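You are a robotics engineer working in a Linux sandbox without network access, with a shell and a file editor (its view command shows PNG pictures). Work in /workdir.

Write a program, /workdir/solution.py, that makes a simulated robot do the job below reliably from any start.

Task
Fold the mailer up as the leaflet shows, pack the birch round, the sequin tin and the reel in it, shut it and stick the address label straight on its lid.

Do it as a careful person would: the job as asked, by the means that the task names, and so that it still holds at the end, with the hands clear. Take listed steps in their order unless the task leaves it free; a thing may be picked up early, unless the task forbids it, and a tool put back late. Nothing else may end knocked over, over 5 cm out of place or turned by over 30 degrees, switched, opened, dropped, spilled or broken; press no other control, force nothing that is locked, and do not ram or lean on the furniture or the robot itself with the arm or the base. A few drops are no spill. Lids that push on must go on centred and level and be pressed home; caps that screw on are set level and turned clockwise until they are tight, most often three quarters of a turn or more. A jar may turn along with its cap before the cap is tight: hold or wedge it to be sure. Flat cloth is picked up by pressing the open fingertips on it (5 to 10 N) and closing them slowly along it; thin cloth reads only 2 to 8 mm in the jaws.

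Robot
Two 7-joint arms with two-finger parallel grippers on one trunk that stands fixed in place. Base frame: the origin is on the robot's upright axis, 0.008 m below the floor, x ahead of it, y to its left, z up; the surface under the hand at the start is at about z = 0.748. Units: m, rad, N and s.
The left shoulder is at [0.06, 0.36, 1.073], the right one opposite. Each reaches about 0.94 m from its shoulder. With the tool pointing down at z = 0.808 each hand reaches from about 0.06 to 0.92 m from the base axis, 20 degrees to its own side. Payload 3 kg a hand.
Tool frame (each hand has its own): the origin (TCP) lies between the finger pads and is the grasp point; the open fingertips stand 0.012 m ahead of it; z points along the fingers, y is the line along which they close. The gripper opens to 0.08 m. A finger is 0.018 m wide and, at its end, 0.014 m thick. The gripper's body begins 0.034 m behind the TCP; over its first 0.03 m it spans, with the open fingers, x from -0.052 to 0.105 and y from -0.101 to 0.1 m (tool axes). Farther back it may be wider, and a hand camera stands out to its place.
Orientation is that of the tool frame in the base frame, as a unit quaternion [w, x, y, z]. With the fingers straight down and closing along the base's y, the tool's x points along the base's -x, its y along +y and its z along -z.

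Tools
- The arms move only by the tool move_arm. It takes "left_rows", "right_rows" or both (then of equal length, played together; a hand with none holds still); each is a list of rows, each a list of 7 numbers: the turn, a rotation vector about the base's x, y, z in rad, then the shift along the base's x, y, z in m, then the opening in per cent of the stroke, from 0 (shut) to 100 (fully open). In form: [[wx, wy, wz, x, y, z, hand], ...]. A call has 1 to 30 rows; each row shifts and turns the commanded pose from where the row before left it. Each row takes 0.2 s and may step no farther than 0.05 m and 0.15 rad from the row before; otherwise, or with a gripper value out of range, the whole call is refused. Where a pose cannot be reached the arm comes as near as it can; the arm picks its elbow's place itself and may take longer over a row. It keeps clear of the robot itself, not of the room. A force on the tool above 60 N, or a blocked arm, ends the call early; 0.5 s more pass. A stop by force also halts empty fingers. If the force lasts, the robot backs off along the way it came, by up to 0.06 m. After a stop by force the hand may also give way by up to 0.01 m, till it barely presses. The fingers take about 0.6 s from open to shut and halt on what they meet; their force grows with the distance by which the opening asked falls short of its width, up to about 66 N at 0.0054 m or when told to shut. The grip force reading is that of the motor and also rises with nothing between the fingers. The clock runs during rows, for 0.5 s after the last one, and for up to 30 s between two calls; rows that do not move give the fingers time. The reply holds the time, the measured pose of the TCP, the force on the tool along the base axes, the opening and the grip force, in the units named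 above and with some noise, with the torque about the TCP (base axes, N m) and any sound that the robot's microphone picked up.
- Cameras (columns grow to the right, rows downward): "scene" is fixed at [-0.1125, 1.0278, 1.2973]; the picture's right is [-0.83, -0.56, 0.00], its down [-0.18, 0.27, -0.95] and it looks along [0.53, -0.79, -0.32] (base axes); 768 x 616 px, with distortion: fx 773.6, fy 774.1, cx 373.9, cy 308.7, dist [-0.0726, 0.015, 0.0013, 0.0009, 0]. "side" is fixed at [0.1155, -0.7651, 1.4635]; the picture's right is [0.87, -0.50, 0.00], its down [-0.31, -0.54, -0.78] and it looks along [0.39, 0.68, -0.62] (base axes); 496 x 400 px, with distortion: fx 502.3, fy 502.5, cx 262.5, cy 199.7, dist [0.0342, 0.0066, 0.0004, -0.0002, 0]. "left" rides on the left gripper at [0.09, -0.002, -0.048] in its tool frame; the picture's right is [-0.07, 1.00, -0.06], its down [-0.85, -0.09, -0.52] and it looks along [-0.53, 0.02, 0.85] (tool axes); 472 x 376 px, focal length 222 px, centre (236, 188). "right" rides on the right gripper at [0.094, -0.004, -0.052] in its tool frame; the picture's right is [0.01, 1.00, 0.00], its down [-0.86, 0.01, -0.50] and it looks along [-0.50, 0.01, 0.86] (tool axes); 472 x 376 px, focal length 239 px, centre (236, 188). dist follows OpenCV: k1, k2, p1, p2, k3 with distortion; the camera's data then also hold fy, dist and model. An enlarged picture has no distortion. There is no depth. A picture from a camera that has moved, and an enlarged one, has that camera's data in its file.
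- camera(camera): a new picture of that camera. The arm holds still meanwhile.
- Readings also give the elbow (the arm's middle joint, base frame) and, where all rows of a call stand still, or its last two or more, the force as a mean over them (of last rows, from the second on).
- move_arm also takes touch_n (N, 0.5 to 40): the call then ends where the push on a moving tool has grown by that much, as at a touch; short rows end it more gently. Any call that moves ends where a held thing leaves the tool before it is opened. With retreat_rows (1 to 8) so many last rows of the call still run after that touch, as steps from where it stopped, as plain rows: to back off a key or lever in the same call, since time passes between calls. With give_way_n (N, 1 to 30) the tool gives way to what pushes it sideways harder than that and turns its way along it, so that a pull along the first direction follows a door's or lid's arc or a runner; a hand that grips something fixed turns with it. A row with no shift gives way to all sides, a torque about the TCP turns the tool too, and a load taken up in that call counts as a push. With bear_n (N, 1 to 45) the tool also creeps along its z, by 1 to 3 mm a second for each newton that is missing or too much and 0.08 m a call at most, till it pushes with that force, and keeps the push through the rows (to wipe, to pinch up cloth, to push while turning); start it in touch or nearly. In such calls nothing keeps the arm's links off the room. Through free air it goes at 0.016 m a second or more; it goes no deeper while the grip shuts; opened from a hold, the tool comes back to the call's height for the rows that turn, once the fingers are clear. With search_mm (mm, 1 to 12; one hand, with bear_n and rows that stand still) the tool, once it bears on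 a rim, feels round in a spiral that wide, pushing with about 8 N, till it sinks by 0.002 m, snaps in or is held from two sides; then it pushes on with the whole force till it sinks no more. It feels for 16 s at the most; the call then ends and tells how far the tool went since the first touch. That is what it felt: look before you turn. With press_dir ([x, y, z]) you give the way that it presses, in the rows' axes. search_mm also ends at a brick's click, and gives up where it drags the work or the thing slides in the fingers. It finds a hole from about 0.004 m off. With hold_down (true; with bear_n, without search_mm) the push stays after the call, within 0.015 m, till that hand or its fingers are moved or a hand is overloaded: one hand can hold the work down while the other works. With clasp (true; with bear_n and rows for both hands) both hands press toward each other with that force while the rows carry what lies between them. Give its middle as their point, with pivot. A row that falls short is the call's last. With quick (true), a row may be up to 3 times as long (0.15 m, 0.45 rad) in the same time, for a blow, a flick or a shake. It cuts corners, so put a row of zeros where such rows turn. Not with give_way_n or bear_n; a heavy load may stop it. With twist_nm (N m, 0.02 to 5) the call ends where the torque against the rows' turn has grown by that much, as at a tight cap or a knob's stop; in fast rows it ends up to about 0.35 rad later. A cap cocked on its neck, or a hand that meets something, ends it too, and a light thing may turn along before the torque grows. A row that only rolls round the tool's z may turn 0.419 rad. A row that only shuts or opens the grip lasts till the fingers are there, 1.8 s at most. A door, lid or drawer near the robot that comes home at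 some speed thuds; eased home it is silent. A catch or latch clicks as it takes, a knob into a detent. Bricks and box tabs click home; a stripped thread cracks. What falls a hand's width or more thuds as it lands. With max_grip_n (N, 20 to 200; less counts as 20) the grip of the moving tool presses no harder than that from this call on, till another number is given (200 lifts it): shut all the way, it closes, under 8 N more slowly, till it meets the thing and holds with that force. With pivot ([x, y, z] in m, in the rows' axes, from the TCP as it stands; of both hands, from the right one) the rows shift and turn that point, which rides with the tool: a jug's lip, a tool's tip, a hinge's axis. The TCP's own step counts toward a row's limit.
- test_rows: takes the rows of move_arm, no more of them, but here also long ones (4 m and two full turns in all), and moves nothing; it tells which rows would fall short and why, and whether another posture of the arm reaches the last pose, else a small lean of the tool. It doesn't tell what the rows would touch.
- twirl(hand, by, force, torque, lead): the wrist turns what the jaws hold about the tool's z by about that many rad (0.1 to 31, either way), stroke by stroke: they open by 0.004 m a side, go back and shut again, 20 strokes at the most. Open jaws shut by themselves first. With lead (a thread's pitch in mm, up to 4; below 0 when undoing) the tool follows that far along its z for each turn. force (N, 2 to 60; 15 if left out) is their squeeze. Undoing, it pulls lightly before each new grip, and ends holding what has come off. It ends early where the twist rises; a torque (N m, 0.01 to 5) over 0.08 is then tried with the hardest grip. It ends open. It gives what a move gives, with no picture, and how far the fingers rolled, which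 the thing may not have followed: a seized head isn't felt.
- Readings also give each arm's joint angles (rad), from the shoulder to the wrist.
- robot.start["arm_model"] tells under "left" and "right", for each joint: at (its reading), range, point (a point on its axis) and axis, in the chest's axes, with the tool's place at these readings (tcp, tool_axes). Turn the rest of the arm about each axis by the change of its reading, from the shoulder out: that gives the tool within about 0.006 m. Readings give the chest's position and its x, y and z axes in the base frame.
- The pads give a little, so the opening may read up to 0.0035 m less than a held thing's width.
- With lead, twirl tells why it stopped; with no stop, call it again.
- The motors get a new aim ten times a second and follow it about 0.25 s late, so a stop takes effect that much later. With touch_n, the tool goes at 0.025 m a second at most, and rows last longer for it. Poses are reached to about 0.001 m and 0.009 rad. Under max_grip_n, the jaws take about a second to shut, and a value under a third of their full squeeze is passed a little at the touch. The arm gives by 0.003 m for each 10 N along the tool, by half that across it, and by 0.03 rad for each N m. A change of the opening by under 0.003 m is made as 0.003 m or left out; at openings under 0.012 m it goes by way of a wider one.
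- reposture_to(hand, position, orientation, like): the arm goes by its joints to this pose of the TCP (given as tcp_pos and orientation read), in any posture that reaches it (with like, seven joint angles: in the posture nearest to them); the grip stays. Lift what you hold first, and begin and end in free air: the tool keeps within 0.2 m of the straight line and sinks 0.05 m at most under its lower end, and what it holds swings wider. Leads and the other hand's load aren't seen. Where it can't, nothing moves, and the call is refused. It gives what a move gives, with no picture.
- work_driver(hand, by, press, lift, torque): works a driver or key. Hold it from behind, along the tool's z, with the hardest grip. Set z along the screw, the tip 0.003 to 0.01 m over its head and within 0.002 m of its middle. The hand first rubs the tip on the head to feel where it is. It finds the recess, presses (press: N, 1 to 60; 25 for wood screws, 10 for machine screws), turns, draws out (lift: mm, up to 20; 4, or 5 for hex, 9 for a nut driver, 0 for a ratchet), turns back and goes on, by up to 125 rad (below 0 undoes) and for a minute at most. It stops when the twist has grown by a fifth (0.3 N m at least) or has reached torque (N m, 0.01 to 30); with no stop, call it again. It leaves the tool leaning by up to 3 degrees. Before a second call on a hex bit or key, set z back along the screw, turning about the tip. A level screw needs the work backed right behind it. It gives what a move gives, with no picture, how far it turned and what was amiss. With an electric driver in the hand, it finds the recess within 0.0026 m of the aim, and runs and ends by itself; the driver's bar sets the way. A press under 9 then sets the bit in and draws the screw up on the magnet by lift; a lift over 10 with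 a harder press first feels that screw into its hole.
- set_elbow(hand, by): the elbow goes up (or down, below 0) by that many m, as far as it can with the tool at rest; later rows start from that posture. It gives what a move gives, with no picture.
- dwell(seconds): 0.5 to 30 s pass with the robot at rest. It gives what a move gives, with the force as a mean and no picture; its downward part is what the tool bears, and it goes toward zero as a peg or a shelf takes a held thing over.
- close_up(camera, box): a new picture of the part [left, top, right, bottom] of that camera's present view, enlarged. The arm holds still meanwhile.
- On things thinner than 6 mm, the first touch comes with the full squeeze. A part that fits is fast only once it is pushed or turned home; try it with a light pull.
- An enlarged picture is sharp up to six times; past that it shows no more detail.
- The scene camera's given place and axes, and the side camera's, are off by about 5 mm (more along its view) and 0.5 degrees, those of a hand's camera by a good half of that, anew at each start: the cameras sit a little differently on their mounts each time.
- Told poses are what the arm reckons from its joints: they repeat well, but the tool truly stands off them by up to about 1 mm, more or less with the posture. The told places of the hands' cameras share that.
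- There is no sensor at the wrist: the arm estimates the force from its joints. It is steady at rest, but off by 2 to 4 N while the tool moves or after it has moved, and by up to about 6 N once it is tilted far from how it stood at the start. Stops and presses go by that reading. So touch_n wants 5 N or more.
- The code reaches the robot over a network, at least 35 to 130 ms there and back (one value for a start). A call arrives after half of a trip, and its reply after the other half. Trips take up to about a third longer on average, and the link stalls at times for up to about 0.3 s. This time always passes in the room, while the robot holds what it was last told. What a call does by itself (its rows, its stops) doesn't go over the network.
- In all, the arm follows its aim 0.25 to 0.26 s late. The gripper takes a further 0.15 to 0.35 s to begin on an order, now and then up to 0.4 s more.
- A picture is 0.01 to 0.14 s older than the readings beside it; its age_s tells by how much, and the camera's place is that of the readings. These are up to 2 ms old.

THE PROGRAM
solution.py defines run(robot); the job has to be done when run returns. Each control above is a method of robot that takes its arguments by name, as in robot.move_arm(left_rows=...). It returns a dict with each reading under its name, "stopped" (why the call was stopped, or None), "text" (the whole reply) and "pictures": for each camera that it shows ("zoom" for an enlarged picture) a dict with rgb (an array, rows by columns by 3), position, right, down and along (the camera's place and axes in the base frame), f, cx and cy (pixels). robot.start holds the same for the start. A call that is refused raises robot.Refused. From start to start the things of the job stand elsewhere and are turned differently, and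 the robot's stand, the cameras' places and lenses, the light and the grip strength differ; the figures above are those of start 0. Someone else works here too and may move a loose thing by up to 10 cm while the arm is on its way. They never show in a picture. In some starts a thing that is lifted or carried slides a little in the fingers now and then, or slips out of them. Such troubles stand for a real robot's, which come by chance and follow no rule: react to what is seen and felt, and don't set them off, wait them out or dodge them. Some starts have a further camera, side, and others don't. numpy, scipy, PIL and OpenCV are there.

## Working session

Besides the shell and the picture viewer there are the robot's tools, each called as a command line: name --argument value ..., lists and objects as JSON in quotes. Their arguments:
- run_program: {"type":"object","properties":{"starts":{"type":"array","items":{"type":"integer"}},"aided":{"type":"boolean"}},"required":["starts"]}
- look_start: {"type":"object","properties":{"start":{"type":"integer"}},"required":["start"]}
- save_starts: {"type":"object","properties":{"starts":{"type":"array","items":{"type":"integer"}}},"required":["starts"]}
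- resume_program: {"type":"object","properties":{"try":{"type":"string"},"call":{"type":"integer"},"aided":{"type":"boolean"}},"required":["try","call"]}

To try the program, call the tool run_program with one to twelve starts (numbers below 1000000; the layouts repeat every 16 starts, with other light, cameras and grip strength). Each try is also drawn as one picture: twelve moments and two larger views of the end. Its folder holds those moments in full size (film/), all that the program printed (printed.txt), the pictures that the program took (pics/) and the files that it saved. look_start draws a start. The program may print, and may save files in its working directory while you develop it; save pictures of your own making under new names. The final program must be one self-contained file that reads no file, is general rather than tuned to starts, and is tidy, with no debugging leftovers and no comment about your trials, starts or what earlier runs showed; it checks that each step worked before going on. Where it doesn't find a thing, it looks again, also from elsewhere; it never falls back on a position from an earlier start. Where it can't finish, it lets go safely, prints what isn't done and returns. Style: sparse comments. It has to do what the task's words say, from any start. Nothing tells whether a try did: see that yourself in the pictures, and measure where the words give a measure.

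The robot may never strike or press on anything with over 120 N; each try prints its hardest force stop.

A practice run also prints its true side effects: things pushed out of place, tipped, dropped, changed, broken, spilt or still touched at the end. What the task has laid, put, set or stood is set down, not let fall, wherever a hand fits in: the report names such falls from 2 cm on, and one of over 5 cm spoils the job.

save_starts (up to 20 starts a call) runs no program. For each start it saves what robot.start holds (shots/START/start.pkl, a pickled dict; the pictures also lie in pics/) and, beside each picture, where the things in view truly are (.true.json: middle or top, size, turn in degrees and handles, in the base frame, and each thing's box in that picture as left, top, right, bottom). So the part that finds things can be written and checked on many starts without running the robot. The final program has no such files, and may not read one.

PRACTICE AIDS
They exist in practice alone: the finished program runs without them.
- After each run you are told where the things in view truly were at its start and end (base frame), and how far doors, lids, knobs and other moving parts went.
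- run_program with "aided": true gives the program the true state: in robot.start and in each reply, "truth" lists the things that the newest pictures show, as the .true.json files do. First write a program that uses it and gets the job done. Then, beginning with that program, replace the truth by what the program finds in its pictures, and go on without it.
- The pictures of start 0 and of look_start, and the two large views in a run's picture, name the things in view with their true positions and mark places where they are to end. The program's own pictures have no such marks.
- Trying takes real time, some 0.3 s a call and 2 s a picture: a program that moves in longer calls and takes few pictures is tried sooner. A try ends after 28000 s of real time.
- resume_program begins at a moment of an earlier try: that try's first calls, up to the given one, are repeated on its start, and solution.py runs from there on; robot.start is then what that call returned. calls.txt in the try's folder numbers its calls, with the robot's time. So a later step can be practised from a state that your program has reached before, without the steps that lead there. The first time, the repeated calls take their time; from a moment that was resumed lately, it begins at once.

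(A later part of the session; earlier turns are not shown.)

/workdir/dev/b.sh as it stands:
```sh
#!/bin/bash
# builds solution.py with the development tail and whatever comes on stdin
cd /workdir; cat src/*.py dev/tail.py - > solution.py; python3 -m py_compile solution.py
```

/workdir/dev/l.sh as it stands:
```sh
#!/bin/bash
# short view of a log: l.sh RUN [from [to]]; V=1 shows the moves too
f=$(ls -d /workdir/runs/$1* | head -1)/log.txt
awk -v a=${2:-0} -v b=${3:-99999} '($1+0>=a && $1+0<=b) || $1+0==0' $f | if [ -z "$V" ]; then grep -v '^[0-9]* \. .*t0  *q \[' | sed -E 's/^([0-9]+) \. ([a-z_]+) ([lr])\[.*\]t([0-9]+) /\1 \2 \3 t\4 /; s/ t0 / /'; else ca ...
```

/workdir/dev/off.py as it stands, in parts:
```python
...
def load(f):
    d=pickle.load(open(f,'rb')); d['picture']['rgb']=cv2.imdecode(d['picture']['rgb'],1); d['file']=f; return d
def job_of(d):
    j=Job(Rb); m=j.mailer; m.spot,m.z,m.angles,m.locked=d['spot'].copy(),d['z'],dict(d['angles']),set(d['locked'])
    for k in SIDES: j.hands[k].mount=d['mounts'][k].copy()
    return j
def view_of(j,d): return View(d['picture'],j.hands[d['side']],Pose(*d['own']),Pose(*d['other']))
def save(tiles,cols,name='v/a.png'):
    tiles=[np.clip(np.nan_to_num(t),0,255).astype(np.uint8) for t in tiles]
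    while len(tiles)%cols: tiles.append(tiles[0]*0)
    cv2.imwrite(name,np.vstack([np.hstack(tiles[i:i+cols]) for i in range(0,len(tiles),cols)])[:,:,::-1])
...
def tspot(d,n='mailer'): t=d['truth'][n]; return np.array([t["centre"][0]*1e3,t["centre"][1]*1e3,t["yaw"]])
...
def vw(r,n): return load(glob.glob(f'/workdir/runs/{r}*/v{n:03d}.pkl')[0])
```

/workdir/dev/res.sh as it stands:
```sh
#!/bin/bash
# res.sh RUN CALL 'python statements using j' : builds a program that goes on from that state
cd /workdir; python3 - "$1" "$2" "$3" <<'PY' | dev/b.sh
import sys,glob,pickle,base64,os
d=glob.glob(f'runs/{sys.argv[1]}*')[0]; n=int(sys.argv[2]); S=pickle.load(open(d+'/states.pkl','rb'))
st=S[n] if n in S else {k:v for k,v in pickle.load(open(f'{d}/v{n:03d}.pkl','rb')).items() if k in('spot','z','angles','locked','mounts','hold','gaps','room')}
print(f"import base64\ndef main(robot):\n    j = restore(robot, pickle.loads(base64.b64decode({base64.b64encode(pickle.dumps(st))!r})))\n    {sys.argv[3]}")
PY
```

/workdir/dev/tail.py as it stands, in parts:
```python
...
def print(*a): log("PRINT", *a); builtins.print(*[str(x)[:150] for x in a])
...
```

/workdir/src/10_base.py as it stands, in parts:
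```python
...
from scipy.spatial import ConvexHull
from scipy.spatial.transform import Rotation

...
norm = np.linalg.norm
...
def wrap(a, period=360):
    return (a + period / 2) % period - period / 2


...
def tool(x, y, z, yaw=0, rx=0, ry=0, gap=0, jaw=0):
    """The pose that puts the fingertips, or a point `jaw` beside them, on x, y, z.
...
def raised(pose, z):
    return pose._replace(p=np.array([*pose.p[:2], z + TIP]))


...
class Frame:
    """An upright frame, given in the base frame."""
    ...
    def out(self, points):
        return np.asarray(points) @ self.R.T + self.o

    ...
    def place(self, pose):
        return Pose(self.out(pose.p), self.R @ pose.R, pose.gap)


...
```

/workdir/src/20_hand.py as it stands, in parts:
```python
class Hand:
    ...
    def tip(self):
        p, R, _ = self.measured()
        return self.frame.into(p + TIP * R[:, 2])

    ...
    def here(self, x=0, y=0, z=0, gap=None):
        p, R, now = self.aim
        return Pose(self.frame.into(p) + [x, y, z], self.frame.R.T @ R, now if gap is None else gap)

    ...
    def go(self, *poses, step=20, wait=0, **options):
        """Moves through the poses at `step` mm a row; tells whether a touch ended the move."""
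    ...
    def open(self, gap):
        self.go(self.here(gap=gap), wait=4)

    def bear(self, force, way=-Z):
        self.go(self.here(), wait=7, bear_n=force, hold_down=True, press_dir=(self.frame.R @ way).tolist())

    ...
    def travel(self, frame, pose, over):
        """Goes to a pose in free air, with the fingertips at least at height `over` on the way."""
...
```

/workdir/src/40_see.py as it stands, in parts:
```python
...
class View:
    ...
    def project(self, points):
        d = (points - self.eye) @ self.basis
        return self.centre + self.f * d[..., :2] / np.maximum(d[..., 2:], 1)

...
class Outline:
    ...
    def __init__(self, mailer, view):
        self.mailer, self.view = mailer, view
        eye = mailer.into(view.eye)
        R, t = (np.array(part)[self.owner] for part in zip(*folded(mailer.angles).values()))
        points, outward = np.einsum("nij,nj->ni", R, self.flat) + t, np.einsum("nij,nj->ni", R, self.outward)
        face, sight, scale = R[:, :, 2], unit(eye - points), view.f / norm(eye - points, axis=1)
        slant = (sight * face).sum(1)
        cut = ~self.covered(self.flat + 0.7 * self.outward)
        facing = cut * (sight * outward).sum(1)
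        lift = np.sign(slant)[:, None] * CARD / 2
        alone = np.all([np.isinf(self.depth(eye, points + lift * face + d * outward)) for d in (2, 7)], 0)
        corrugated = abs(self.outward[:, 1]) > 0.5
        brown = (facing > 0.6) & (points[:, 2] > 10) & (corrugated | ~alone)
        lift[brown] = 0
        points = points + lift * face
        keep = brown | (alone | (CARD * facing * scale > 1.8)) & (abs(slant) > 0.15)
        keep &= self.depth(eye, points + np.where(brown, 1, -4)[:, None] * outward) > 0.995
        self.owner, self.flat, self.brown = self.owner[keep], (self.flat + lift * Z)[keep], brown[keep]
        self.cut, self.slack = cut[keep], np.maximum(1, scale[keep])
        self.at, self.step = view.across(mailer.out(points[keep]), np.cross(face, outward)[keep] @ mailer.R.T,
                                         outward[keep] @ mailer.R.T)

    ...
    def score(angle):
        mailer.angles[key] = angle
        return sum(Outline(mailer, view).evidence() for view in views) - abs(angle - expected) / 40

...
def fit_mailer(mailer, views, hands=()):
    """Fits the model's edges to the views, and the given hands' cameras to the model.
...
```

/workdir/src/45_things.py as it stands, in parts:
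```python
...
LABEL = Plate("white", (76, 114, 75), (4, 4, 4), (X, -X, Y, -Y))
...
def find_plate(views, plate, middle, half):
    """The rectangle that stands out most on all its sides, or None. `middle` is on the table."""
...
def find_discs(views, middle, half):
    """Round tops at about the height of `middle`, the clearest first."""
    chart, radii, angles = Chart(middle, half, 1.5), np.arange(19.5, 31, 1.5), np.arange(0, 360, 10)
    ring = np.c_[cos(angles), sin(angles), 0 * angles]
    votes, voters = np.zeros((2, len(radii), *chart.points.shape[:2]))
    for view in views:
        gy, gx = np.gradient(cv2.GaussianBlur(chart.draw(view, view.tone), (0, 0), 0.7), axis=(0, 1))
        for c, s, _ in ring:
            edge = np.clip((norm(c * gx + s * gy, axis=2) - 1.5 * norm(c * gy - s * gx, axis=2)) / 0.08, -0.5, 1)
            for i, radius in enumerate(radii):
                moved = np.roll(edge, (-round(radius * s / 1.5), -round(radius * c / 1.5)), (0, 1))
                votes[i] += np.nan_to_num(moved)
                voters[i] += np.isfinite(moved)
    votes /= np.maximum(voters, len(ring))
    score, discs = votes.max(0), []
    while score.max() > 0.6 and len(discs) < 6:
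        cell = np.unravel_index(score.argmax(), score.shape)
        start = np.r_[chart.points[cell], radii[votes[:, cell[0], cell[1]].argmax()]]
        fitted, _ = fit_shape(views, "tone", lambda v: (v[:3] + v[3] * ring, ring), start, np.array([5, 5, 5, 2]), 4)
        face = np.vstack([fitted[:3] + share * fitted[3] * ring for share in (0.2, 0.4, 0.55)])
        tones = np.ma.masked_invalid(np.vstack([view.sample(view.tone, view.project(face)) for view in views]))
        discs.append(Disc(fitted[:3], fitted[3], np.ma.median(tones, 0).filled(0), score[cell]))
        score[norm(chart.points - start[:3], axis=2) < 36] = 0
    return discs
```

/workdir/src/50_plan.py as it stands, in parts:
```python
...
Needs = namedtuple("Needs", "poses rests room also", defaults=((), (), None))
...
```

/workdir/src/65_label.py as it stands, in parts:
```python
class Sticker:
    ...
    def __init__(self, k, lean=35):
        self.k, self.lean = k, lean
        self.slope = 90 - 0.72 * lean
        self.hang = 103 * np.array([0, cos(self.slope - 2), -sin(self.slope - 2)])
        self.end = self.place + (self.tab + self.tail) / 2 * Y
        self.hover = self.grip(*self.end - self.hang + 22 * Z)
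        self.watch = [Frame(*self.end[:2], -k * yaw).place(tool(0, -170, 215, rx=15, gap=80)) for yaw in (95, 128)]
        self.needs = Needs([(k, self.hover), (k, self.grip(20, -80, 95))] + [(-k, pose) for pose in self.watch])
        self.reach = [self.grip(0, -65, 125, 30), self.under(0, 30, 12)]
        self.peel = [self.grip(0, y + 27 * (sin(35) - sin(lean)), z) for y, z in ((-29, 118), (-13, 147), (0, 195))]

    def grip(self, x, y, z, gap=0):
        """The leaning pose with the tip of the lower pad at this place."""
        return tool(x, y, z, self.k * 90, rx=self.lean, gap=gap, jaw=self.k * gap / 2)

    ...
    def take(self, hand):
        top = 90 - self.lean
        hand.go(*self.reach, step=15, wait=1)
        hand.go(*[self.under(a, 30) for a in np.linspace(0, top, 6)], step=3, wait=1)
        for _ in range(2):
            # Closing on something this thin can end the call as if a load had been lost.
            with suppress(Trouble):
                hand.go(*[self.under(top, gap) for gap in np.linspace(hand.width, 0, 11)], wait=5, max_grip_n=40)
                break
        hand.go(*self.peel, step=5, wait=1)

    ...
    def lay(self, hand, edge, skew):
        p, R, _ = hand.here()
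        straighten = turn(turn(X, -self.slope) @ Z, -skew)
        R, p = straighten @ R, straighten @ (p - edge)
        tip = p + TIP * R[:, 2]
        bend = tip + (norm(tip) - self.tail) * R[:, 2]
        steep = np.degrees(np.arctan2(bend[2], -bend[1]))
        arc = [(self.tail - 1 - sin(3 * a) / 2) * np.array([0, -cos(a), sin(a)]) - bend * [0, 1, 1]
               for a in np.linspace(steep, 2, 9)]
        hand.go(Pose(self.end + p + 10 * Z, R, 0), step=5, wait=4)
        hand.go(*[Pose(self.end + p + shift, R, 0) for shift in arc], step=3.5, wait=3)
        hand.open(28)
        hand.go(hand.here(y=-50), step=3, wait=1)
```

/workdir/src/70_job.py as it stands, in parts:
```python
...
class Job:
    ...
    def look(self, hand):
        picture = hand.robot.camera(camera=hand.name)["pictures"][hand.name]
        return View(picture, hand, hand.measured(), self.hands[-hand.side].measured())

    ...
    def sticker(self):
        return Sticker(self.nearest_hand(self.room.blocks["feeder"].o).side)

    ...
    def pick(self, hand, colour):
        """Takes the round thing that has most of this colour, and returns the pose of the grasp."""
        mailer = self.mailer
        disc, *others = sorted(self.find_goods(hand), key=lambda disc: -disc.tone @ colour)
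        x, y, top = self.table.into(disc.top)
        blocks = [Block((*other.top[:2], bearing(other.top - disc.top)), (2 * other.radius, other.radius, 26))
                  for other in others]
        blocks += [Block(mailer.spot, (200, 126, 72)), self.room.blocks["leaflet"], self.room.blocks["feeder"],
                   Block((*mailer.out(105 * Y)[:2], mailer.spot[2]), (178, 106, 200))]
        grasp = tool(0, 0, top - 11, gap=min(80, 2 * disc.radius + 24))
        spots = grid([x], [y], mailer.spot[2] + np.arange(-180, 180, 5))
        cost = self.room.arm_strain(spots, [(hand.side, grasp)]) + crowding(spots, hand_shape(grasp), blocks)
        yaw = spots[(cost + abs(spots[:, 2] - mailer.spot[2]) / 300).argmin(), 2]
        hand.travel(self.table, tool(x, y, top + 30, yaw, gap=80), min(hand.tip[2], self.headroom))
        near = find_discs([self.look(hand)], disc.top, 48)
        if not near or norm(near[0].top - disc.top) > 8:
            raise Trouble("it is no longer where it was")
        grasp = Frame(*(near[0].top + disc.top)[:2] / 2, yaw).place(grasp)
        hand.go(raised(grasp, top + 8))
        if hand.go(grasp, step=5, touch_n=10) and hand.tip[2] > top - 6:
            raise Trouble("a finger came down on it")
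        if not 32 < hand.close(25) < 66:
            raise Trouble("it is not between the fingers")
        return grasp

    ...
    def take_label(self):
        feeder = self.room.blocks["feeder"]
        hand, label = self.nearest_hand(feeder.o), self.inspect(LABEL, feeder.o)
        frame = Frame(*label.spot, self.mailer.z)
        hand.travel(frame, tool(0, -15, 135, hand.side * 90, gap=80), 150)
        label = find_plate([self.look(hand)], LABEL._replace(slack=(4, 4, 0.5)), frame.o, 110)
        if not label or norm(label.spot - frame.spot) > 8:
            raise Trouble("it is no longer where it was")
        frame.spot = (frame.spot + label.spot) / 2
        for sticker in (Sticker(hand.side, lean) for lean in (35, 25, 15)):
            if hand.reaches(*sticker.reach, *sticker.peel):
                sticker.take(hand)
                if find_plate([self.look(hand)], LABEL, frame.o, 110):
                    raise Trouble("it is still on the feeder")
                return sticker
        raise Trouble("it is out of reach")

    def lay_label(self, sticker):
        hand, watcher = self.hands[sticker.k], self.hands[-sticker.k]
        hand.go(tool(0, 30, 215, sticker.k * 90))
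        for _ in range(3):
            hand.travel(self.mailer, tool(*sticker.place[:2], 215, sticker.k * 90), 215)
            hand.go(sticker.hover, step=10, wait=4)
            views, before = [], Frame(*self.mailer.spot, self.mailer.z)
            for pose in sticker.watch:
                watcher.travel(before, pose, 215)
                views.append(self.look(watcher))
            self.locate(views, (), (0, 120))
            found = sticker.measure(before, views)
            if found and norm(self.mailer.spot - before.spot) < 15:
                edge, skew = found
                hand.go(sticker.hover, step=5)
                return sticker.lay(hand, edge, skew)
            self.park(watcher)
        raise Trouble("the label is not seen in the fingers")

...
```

View /workdir/v/a.png

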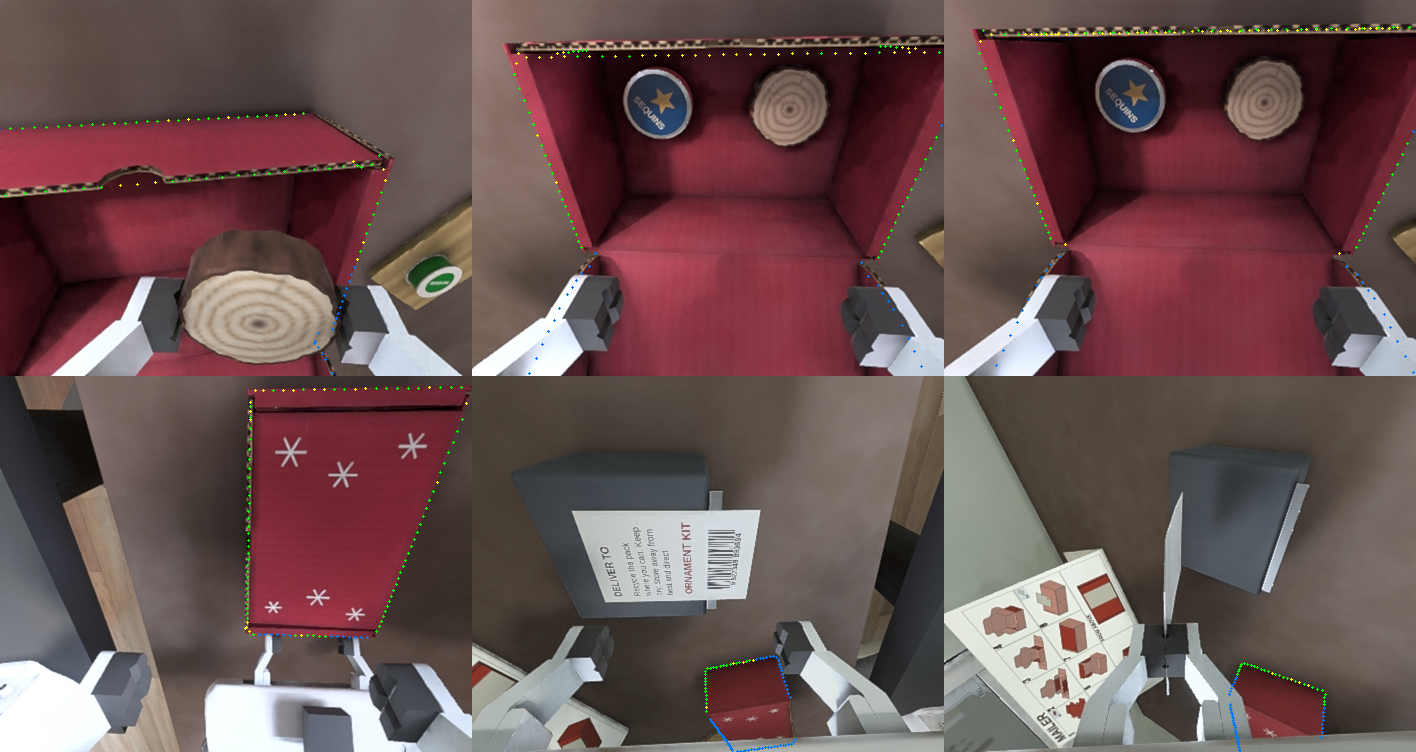

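```bash
cd /workdir && python3 - <<'EOF'
s=open('src/40_see.py').read()
s=s.replace('''        self.owner, self.flat, self.brown = ''','''        pixels, lines = view.project(mailer.out(points)), keep & brown
        keep &= brown | (cdist(pixels, pixels[lines]) > 6 * scale[lines]).all(1)
        self.owner, self.flat, self.brown = ''')
open('src/40_see.py','w').write(s)
s=open('src/10_base.py').read()
s=s.replace("from scipy.spatial.transform","from scipy.spatial.distance import cdist\nfrom scipy.spatial.transform")
open('src/10_base.py','w').write(s)
s=open('src/70_job.py').read()
s=s.replace('''                if find_plate([self.look(hand)], LABEL, frame.o, 110):
''','''                left = find_plate([self.look(hand)], LABEL, frame.o, 110)
                if left and norm(left.spot - frame.spot) < 5:
''')
open('src/70_job.py','w').write(s)
s=open('src/45_things.py').read()
s=s.replace("while score.max() > 0.6 and","while score.max() > 0.7 and")
open('src/45_things.py','w').write(s)
EOF
sed -i 's/|| \$1+0==0/|| ($1!~\/^[0-9]+$\/ \&\& b>9999)/' dev/l.sh
cat > dev/t5.py <<'EOF'
# refit of all sightings from the saved prior; prints the doubtful ones
exec(open('dev/off.py').read())
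E=[]
for f in sorted(glob.glob(sys.argv[1]+'/v*.pkl')):
    d=load(f)
    if d['who'][-1]!='sight' or 'mailer' not in d['truth']: continue
    j=job_of(d); v=view_of(j,d); m=j.mailer; q=fit_mailer(m,[v]); e=m.spot-tspot(d); e[2]=wrap(e[2]); E.append([q,*abs(e)])
    if q<.58 or abs(e).max()>2: print(f[5:],round(q,2),e,d['who'][-3:-1])
print(len(E),np.percentile(E,[0,50,95],axis=0).round(2).tolist())
EOF
python3 dev/t5.py 'runs/060*'; python3 dev/t5.py 'runs/058*'; V=1 Q=1 dev/l.sh 060 119 126;  V=1 dev/l.sh 060 23 33 | cut -c1-60; V=1 dev/l.sh 060 86 88 | cut -c1-60
dev/res.sh 058 277 'j.mailer.locked |= {(n,1) for n in ("outer","strip","inner","front ear","back ear")}; j.shut(); j.label(); j.let_go()'
```

```text
12 [[0.7, 0.03, 0.01, 0.06], [0.9, 0.33, 0.16, 0.27], [0.95, 1.12, 0.39, 0.39]]
058_start10/v045.pkl 0.58 [1.3 1.3 0.1] ['first_crease', 'crease']
058_start10/v102.pkl 0.57 [ 0.4 -0.3  0. ] ['attempt', 'crease']
058_start10/v247.pkl 0.72 [-1.  -4.1 -0.3] ['first_side', 'lock']
38 [[0.57, 0.0, 0.02, 0.0], [0.77, 0.45, 0.46, 0.22], [0.86, 1.36, 1.5, 0.57]]
119 . travel r[-0.3 -16.2 150.3] F[-1 1 -1] w79.6 M[470 -10 -90]t0 q [0.3 -0.1 -0.3 2.7 -0.1 0.6 -1.3]
120 . travel r[-0.4 -15.5 135.2] F[-1 -1 -1] w79.6 M[470 -10 -90]t0 q [0.3 -0.1 -0.3 2.7 -0. 0.5 -1.3]
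121 plate (76, 114, 75) [0.6 -0.2 -0.1] [76.5 114.5 75. ]
123 . take r[-0.1 -50.3 73.7] F[-1 1 -1] w29.6 M[470 -10 -90]t0 q [-0.2 0.1 0.1 2.7 -2.7 0.3 1.3]
124 . take r[-0.4 -22. 104.8] F[0 1 -1] w29.6 M[470 -10 -90]t0 q [-0.2 0. 0.1 2.7 -2.6 0.2 1.2]
125 . take r[0. -34.3 97.2] F[-1 2 0] w0.4 M[470 -10 -90]t0 q [-0.2 0. 0.1 2.7 -2.7 0.2 1.2]
126 . take r[0.5 0.2 195.2] F[1 2 -2] w0.4 M[470 -10 -90]t0 q [-0.4 -0.2 0.1 2.7 -1.9 -0. 0.4]
23 . pick l[449.3 338.4 32.1] F[-2 0 2] w72.8 M[470 -10 -90]
24 . pick l[449.5 339. 12.6] F[-1 0 1] w72.8 M[470 -10 -90]t
25 . close l[449.5 339.1 12.5] F[-2 0 2] w51.6 M[470 -10 -90
26 . carry l[448.8 338.5 42.9] F[-1 0 1] w51.6 M[470 -10 -90
27 . rise l[-349.3 -23.8 94.7] F[1 0 2] w51.6 M[470 -10 -90]
28 . carry l[-41. -30. 95.6] F[0 0 1] w51.6 M[470 -10 -90]t0
29 fit 0.82 err [0.4 -0.2 0.1] 
30 . carry l[-41.7 -21. 45.5] F[0 -1 2] w51.6 M[470 -10 -90]
31 . carry l[-41.5 -21.1 13.5] F[1 0 2] w51.6 M[470 -10 -90]
32 . open l[-41.5 -21.1 13.5] F[0 -1 1] w60.8 M[470 -10 -90]
33 . carry l[-41.6 -21. 109.6] F[1 -1 1] w60.8 M[470 -10 -90
86 . carry l[2.5 14.5 45.4] F[0 0 1] w42.8 M[470 -11 -90]t0
87 . carry l[2.4 14. 25.4] F[1 0 2] w42.8 M[470 -11 -90]t0
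88 . open l[2.6 14. 25.9] F[1 -1 3] w51.6 M[470 -11 -90]t0
```

resume_program --try "058_start10" --call 276 --aided true

```text
start 10: the program crashed; ended at 978 s after 125 calls; force stops 0; side effects: post label is still touched; picture: runs/061_start10/film.png
truly, at the start (base frame, m): mailer middle [0.479, -0.068, 0.743], turned -87.0 degrees; birch round middle [0.449, 0.339, 0.758], turned 166.0 degrees; mailer inside top [0.483, -0.068, 0.745], turned -87.0 degrees; sequin tin middle [0.525, 0.308, 0.758], turned 34.0 degrees; reel middle [0.572, 0.235, 0.759], turned 80.0 degrees; address label middle [0.481, -0.391, 0.817], turned -106.0 degrees; mailer right outer wall middle [0.486, -0.201, 0.743], turned to 0.0 degrees (shut 90.0, open 0.0); mailer right wall top middle [0.489, -0.238, 0.743], turned to 0.0 degrees (shut 90.0, open 0.0); mailer right inner wall middle [0.491, -0.276, 0.743], turned to 0.0 degrees (shut 90.0, open 0.0); mailer right back ear middle [0.58, -0.185, 0.743], turned to 0.0 degrees (shut 90.0, open 0.0); label feeder middle [0.506, -0.399, 0.779], turned -106.0 degrees; mailer right front ear middle [0.391, -0.196, 0.743], turned to -0.0 degrees (shut 90.0, open 0.0); mailer back wall middle [0.575, -0.062, 0.743], turned to -0.0 degrees (shut 90.0, open 0.0); mailer right lid wing middle [0.676, -0.169, 0.743], turned to 0.0 degrees (shut 90.0, open 0.0); goods board middle [0.512, 0.303, 0.746], turned -132.0 degrees; mailer front wall middle [0.383, -0.073, 0.743], turned to 0.0 degrees (shut 90.0, open 0.0)
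truly, at the end (base frame, m): mailer middle [0.378, 0.045, 0.743], turned -131.0 degrees; birch round middle [0.449, 0.339, 0.758], turned 166.0 degrees; mailer inside top [0.381, 0.042, 0.745], turned -131.0 degrees; sequin tin middle [0.525, 0.308, 0.758], turned 34.0 degrees; reel middle [0.572, 0.235, 0.759], turned 80.0 degrees; address label middle [0.405, -0.037, 0.895], turned -38.0 degrees; mailer lid middle [0.378, 0.044, 0.81], turned to 91.3 degrees (shut 90.0, open 0.0); mailer right wall top middle [0.316, -0.027, 0.812], turned to 88.0 degrees (shut 90.0, open 0.0); mailer back wall middle [0.424, 0.005, 0.778], turned to 90.9 degrees (shut 90.0, open 0.0); mailer right lid wing middle [0.323, -0.021, 0.784], turned to 92.1 degrees (shut 90.0, open 0.0); mailer left wall top middle [0.44, 0.117, 0.812], turned to 87.8 degrees (shut 90.0, open 0.0); mailer right inner wall middle [0.318, -0.024, 0.778], turned to 91.4 degrees (shut 90.0, open 0.0); mailer right outer wall middle [0.314, -0.03, 0.778], turned to 89.6 degrees (shut 90.0, open 0.0); mailer tuck flap middle [0.333, 0.083, 0.777], turned to 88.4 degrees (shut 90.0, open 0.0); mailer front wall middle [0.331, 0.085, 0.777], turned to 89.4 degrees (shut 90.0, open 0.0); mailer left lid wing middle [0.435, 0.109, 0.784], turned to 92.4 degrees (shut 90.0, open 0.0)
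truly, parts that move: mailer right outer wall turns from 90 (shut) to 0 (open) degrees: 0 at the start, 0 to 90.4 on the way, 89.6 at the end; mailer right wall top turns from 90 (shut) to 0 (open) degrees: 0 at the start, 0 to 88.4 on the way, 88 at the end; mailer right inner wall turns from 90 (shut) to 0 (open) degrees: 0 at the start, 0 to 91.4 on the way, 91.4 at the end; mailer right back ear turns from 90 (shut) to 0 (open) degrees: 0 at the start, 0 to 90 on the way, 90 at the end; mailer right front ear turns from 90 (shut) to 0 (open) degrees: -0 at the start, -0 to 89.5 on the way, 89.5 at the end; mailer back wall turns from 90 (shut) to 0 (open) degrees: -0 at the start, -0 to 90.9 on the way, 90.9 at the end; mailer right lid wing turns from 90 (shut) to 0 (open) degrees: 0 at the start, 0 to 92.4 on the way, 92.1 at the end; mailer front wall turns from 90 (shut) to 0 (open) degrees: 0 at the start, 0 to 90 on the way, 89.4 at the end
pressing the label down: the mailer does not look as expected
pressing the label down: it is not seen lying straight on the lid
pressing the label down: it is not seen lying straight on the lid
GiveUp('pressing the label down')
```

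```bash
cd /workdir; V=1 dev/l.sh 061 | sed -n '/taking the label/,$p' | sed 's/M\[.*\]t0//' | cut -c1-200 | head -70
```

```text
24 == taking the label cpu 13
25 . travel r[492.2 -402.3 220. ] F[2 2 -3] w79.6 
27 . travel r[502.6 -394.9 180.6] F[0 0 -2] w79.6 
28 plate (76, 114, 75) [0.5 -0.5 -0.3] [76.6 114.7 75.3]
29 . travel r[-0. -14.6 149.9] F[-2 1 -2] w79.6 
30 . travel r[-0.3 -14.6 134.9] F[-1 0 -1] w79.6 
31 plate (76, 114, 75) [0.7 -0.3 -0.2] [76.7 114.6 75. ]
33 . take r[-0.4 -49.9 74.3] F[-1 2 -1] w30.0 
34 . take r[-0.6 -21.1 105.6] F[0 0 -1] w30.0 
35 . take r[-0.2 -34.2 96.5] F[-1 0 -1] w0.8 
36 . take r[-0.3 0.3 194. ] F[-1 1 -2] w0.0 
37 plate (76, 114, 75) None None
38 . lay_label r[0.4 30.8 214.4] F[-1 -1 -1] w0.0 
39 . travel r[20.4 1.5 214.2] F[-1 -1 -2] w0.0 
40 . lay_label r[19.8 11.2 185.3] F[-1 1 -1] w0.0 
41 . travel l[-148.9 72.4 214.9] F[1 1 2] w80.0 
43 . travel l[-113.5 163.5 215.7] F[1 0 2] w80.0 
44 fit 0.71 err [-0.2 -1.4 0.2] TF:82/88
44 hanging (array([23.2, 60.5, 94.2]), np.float64(-0.4409527758363462)) (array([21.6, 32.5, 144.1]), np.float64(-0.09849389110134155), np.float64(94.09978420931702))
45 . lay_label r[20.1 11.4 184.9] F[-1 1 -2] w0.0 
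46 . lay r[17.4 9.5 173.1] F[0 3 -1] w0.0 
47 . lay r[17.2 -32.1 97.1] F[-1 2 0] w0.0 
48 . lay r[17.2 -32.1 97.1] F[0 2 0] w0.0 
49 . open r[17.2 -32.1 97.1] F[0 2 0] w28.0 
50 . lay r[16.8 -81.2 96.6] F[1 3 -2] w28.0 M[421 41 -100]t4
50 == pressing the label down cpu 14
51 . travel l[399.2 390.8 240.4] F[-1 0 2] w80.0 
52 . rise r[17.7 -81.6 124.9] F[-1 2 -2] w28.0 
53 . travel r[18.8 1.7 150.4] F[-1 0 -2] w80.0 
54 fit 0.06 err [61.5 -1.7 26.9] 
54 fit 0.31 err [9.8 -4.5 -0.5] 
54 fit 0.38 err [10.1 -4.7 -0.4] 
54 PRINT pressing the label down: the mailer does not look as expected
56 . open l[-340.3 -58.8 240.5] F[0 -1 2] w80.0 
58 . open r[18.8 1.6 150.3] F[-1 0 -2] w80.0 
59 . rise r[18.9 2. 240. ] F[-1 0 -2] w80.0 
60 . travel r[400.1 -289.5 240.1] F[0 2 -2] w80.0 
61 . reposture r[400.3 -289.8 240.6] F[0 2 -3] w80.0 
62 . travel l[444.1 125.3 259.2] F[0 -1 2] w80.0 
64 . travel l[400. 391.2 241.4] F[1 -1 1] w80.0 
65 . travel r[444.7 -24.3 259.7] F[0 0 -1] w80.0 
66 fit 0.61 err [-0.1 -0.4 -0.3] TF:82/88
66 fit 0.67 err [-0.1 -0.4 -0.3] TF:82/88 LLW:79/92 RLW:78/92
67 . travel r[20.9 1.4 149.6] F[-1 0 0] w80.0 
68 fit 0.61 err [-0.5 1. -0.3] TF:82/88 RLW:78/92
69 . approach r[20.1 2.1 150.2] F[-1 0 0] w80.0 
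70 . press_label r[20. 43.8 80.4] F[0 -2 0] w48.0 
71 . press_label r[19.4 43.8 72.3] F[0 -2 0] w28.0 
73 . press_label r[20.3 43.4 114.8] F[-1 1 -1] w28.0 
74 . press_label r[20.2 1.5 79.7] F[-1 0 0] w28.0 
75 . press_label r[19.7 1.7 70.6] F[-1 0 0] w28.0 
77 . press_label r[20.6 1.1 114.5] F[-1 1 -2] w28.0 
78 . press_label r[20.2 -28.4 79.9] F[-1 0 -1] w28.0 
79 . press_label r[20. -29. 69.3] F[-2 -1 0] w28.0 
81 . press_label r[21. -27.9 114.3] F[-1 0 -2] w28.0 
82 . press_label r[20.4 -43.5 79.8] F[-1 0 -2] w28.0 
83 . press_label r[20. -44.3 70.2] F[-2 1 0] w28.0 
85 . press_label r[21.2 -44.6 115.1] F[-1 0 -2] w28.0 
86 . rise r[21.1 -44.6 124.7] F[-1 -1 -2] w28.0 
87 . travel r[19.9 41.9 170.2] F[-1 1 -1] w80.0 
88 fit 0.80 err [-0.4 0.8 -0.3] TF:82/88 LLW:79/92 RLW:78/92
89 . approach r[19.7 41.6 170.3] F[-1 1 -1] w80.0 
89 plate (76, 114, 72) None None
89 PRINT pressing the label down: it is not seen lying straight on the lid
91 . open l[-303.6 -145.7 241.2] F[0 0 1] w80.0 
93 . open r[19.8 41.7 170.2] F[-1 1 -1] w80.0 
94 . rise r[20.5 41.6 240. ] F[-2 -1 -2] w80.0 
95 . travel r[399.6 -284.5 239.6] F[0 1 0] w80.0 
96 . travel l[407.7 123.9 259.5] F[-2 0 2] w80.0 
98 . travel l[400.1 395.5 240.4] F[-1 -2 0] w80.0 
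```

```bash
cd /workdir && cat > dev/pv.py <<'EOF'
# plain views: run, numbers
exec(open('dev/off.py').read())
a=sys.argv[1:]; save([vw(a[0],int(n))['picture']['rgb'] for n in a[1:]],min(3,len(a)-1))
EOF
python3 dev/pv.py 061 42 44 54
```

```text
(no output)
```

View /workdir/v/a.png

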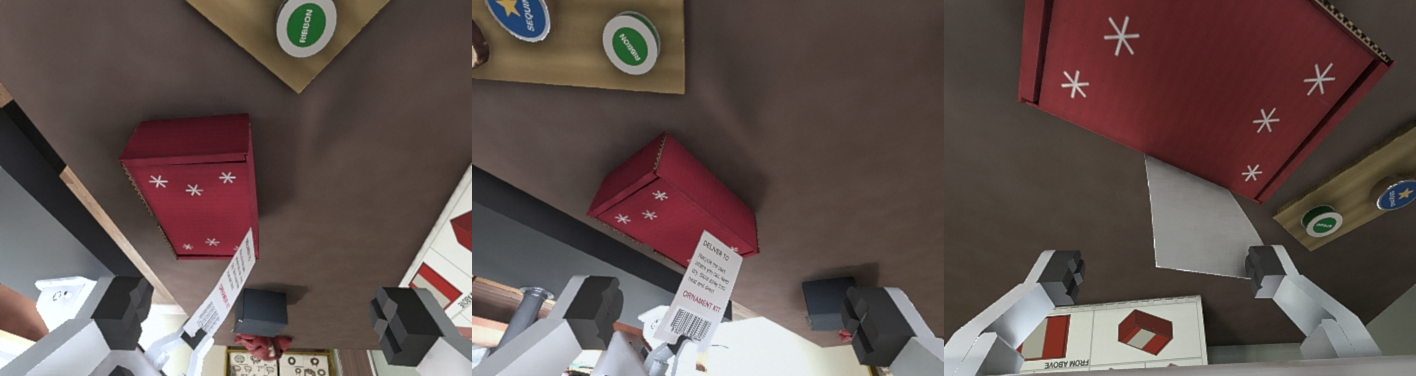

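```bash
cd /workdir && python3 - <<'EOF'
s=open('src/65_label.py').read()
s=s.replace('''        self.needs = Needs([(k, self.hover), (k, self.grip(20, -80, 95))] + [(-k, pose) for pose in self.watch])
''','''        self.pins = [Frame(self.place[0] - k * 10, y, -k * 150).place(tool(0, 0, 86, rx=30)) for y in (42, 10)]
        self.needs = Needs([(k, self.hover), (k, self.grip(20, -80, 95))] + [(-k, p) for p in self.watch + self.pins])
''')
s=s.replace('''        hand.open(28)
        hand.go(hand.here(y=-50), step=3, wait=1)
''','''
    def leave(self, hand, helper):
        """The glue holds on to the finger, so the helper pins the label down while it is drawn away."""
        helper.travel(hand.frame, raised(self.pins[0]._replace(p=self.pins[0].p + 70 * Y), 130), 130)
        for pin in self.pins:
            helper.go(raised(pin, 92), pin, step=12)
            helper.go(raised(pin, 66), step=1.5, touch_n=10)
        helper.bear(12)
        hand.open(28)
        for _ in range(10):
            hand.go(hand.here(y=-5), step=1.5)
        helper.go(helper.here(z=20), helper.here(y=60, z=80))
''').replace("max_grip_n=40","max_grip_n=25")
open('src/65_label.py','w').write(s)
s=open('src/70_job.py').read()
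s=s.replace('''                return sticker.lay(hand, edge, skew)
''','''                sticker.lay(hand, edge, skew)
                return sticker.leave(hand, watcher)
''').replace("tool(0, 0, top - 11, gap","tool(0, 0, top - 9.5, gap").replace("hand.tip[2] > top - 6","hand.tip[2] > top - 5")
open('src/70_job.py','w').write(s)
EOF
dev/res.sh 058 277 'j.mailer.locked |= {(n,1) for n in ("outer","strip","inner","front ear","back ear")}; j.shut(); s=j.take_label(); j.lay_label(s); j.press_label(s); j.let_go()'
```

```text
(no output)
```

resume_program --try "058_start10" --call 276 --aided true

```text
start 10: the program ran to its end; ended at 930 s after 98 calls; force stops 0; side effects: none; picture: runs/062_start10/film.png
truly, at the start (base frame, m): mailer middle [0.479, -0.068, 0.743], turned -87.0 degrees; birch round middle [0.449, 0.339, 0.758], turned 166.0 degrees; mailer inside top [0.483, -0.068, 0.745], turned -87.0 degrees; sequin tin middle [0.525, 0.308, 0.758], turned 34.0 degrees; reel middle [0.572, 0.235, 0.759], turned 80.0 degrees; address label middle [0.481, -0.391, 0.817], turned -106.0 degrees; mailer right outer wall middle [0.486, -0.201, 0.743], turned to 0.0 degrees (shut 90.0, open 0.0); mailer right wall top middle [0.489, -0.238, 0.743], turned to 0.0 degrees (shut 90.0, open 0.0); mailer right inner wall middle [0.491, -0.276, 0.743], turned to 0.0 degrees (shut 90.0, open 0.0); mailer right back ear middle [0.58, -0.185, 0.743], turned to 0.0 degrees (shut 90.0, open 0.0); label feeder middle [0.506, -0.399, 0.779], turned -106.0 degrees; mailer right front ear middle [0.391, -0.196, 0.743], turned to -0.0 degrees (shut 90.0, open 0.0); mailer back wall middle [0.575, -0.062, 0.743], turned to -0.0 degrees (shut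 90.0, open 0.0); mailer right lid wing middle [0.676, -0.169, 0.743], turned to 0.0 degrees (shut 90.0, open 0.0); goods board middle [0.512, 0.303, 0.746], turned -132.0 degrees; mailer front wall middle [0.383, -0.073, 0.743], turned to 0.0 degrees (shut 90.0, open 0.0)
truly, at the end (base frame, m): mailer middle [0.46, 0.052, 0.743], turned -90.0 degrees; birch round middle [0.449, 0.339, 0.758], turned 166.0 degrees; sequin tin middle [0.525, 0.308, 0.758], turned 34.0 degrees; reel middle [0.572, 0.235, 0.759], turned 80.0 degrees; address label middle [0.461, 0.031, 0.812], turned -90.0 degrees; label feeder middle [0.506, -0.399, 0.779], turned -106.0 degrees; goods board middle [0.512, 0.303, 0.746], turned -132.0 degrees; mailer left wall top middle [0.459, 0.148, 0.812], turned to 87.9 degrees (shut 90.0, open 0.0); mailer right wall top middle [0.461, -0.043, 0.812], turned to 88.1 degrees (shut 90.0, open 0.0); mailer left outer wall middle [0.459, 0.151, 0.778], turned to 89.6 degrees (shut 90.0, open 0.0); mailer right outer wall middle [0.461, -0.046, 0.778], turned to 89.6 degrees (shut 90.0, open 0.0); mailer left lid wing middle [0.46, 0.138, 0.784], turned to 92.5 degrees (shut 90.0, open 0.0); mailer right inner wall middle [0.46, -0.039, 0.778], turned to 91.3 degrees (shut 90.0, open 0.0); mailer right lid wing middle [0.461, -0.034, 0.784], turned to 92.4 degrees (shut 90.0, open 0.0); mailer lid middle [0.46, 0.052, 0.81], turned to 91.2 degrees (shut 90.0, open 0.0); mailer front wall middle [0.398, 0.052, 0.777], turned to 89.3 degrees (shut 90.0, open 0.0)
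truly, parts that move: mailer right outer wall turns from 90 (shut) to 0 (open) degrees: 0 at the start, 0 to 90.4 on the way, 89.6 at the end; mailer right wall top turns from 90 (shut) to 0 (open) degrees: 0 at the start, 0 to 88.4 on the way, 88.1 at the end; mailer right inner wall turns from 90 (shut) to 0 (open) degrees: 0 at the start, 0 to 91.3 on the way, 91.3 at the end; mailer right back ear turns from 90 (shut) to 0 (open) degrees: 0 at the start, 0 to 90 on the way, 90 at the end; mailer right front ear turns from 90 (shut) to 0 (open) degrees: -0 at the start, -0 to 89.5 on the way, 89.5 at the end; mailer back wall turns from 90 (shut) to 0 (open) degrees: -0 at the start, -0 to 91.1 on the way, 91 at the end; mailer right lid wing turns from 90 (shut) to 0 (open) degrees: 0 at the start, 0 to 92.4 on the way, 92.4 at the end; mailer front wall turns from 90 (shut) to 0 (open) degrees: 0 at the start, 0 to 90 on the way, 89.3 at the end
```

```bash
cd /workdir; V=1 dev/l.sh 062 | sed -n '/hanging/,$p' | cut -c1-170 | grep -v press_label | head -40
```

```text
44 hanging (array([21.9, 61.5, 95.8]), np.float64(-0.006449015099919719)) (array([22.7, 32.5, 145.1]), np.float64(-0.06723848258585008), np.float64(95.09978420931702))
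45 . lay_label r[19.6 11.3 186.1] F[-1 0 -2] w0.0 M[460 52 -90]t0
46 . lay r[18.2 8.7 172.4] F[-1 2 0] w0.0 M[460 52 -90]t0
47 . lay r[18.3 -31.7 97.1] F[0 1 0] w0.0 M[461 52 -90]t0
48 . lay r[18.3 -31.7 97.2] F[0 1 0] w0.0 M[461 52 -90]t0
49 . travel l[9.8 111.9 132.1] F[1 0 3] w0.0 M[461 52 -90]t0
50 . leave l[10.1 42.1 86.5] F[0 0 3] w0.0 M[461 52 -90]t0
51 . leave l[10.4 43. 76.5] F[0 0 4] w0.0 M[461 52 -90]t0
52 . leave l[8.2 10.8 86.9] F[-1 10 2] w0.0 M[459 53 -89]t0
53 . leave l[9.7 9.4 76.6] F[0 2 6] w0.0 M[460 52 -90]t0
54 . bear l[9.7 9.5 76.2] F[-1 -1 12] w0.0 M[460 52 -90]t0
55 . open r[18.2 -31.9 97. ] F[-1 2 -1] w28.0 M[460 52 -90]t0
56 . leave r[18.2 -36.5 97.5] F[0 1 0] w28.0 M[460 52 -90]t0
57 . leave r[18.7 -41. 97.1] F[-1 0 -1] w28.0 M[460 52 -90]t0
58 . leave r[18.4 -46. 97.6] F[-1 2 -1] w28.0 M[460 52 -90]t0
59 . leave r[18.1 -50.7 96.8] F[-1 3 -1] w28.0 M[460 52 -90]t0
60 . leave r[18.1 -55.8 96.9] F[-1 2 -1] w28.0 M[460 52 -90]t0
61 . leave r[17.8 -60.7 97.2] F[0 1 -2] w28.0 M[460 52 -90]t0
62 . leave r[18.2 -65.5 97.6] F[0 3 -2] w28.0 M[460 52 -90]t0
63 . leave r[18.7 -70.1 97.3] F[0 1 -2] w28.0 M[460 52 -90]t0
64 . leave r[17.8 -75.5 97.3] F[1 2 -2] w28.0 M[460 52 -90]t0
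65 . leave r[17.7 -80.3 97.6] F[0 2 -3] w28.0 M[460 52 -90]t0
66 . leave l[10. 68.6 152.6] F[0 1 2] w0.0 M[460 52 -90]t0
67 . travel l[399. 389.9 237.9] F[-1 -2 1] w0.0 M[460 52 -90]t0
68 . rise r[18.7 -79.8 124.2] F[0 2 -2] w28.0 M[460 52 -90]t0
69 . travel r[20. 1.4 151. ] F[-1 -1 -2] w79.6 M[460 52 -90]t0
70 fit 0.60 err [-0.7 0.4 0.6] TF:82/88
71 . approach r[20.4 2.2 149.9] F[-1 0 -1] w79.6 M[460 52 -90]t0
88 . rise r[20.9 -44.3 124.6] F[0 1 0] w29.6 M[460 52 -90]t0
89 . travel r[20.1 41.1 170.3] F[0 -1 -2] w80.0 M[460 52 -90]t0
90 fit 0.76 err [-0.9 0.3 0.5] TF:82/88
91 . approach r[20. 41.4 170.3] F[-2 0 -2] w80.0 M[460 52 -90]t0
91 plate (76, 114, 72) [5.4 -0.2 0.6] [75.8 106. 71.7]
93 . open l[-338.2 -56.9 237.5] F[1 -1 2] w15.2 M[460 52 -90]t0
95 . open r[19.9 41.3 170.3] F[-2 0 -2] w80.0 M[460 52 -90]t0
96 . rise r[19.5 42. 239.9] F[1 0 -1] w80.0 M[460 52 -90]t0
97 . travel r[398.7 -287.9 239.2] F[1 0 -1] w80.0 M[460 52 -90]t0
98 . reposture r[399.8 -287.9 239.7] F[1 1 -2] w80.0 M[460 52 -90]t0
98 end cpu 15
```

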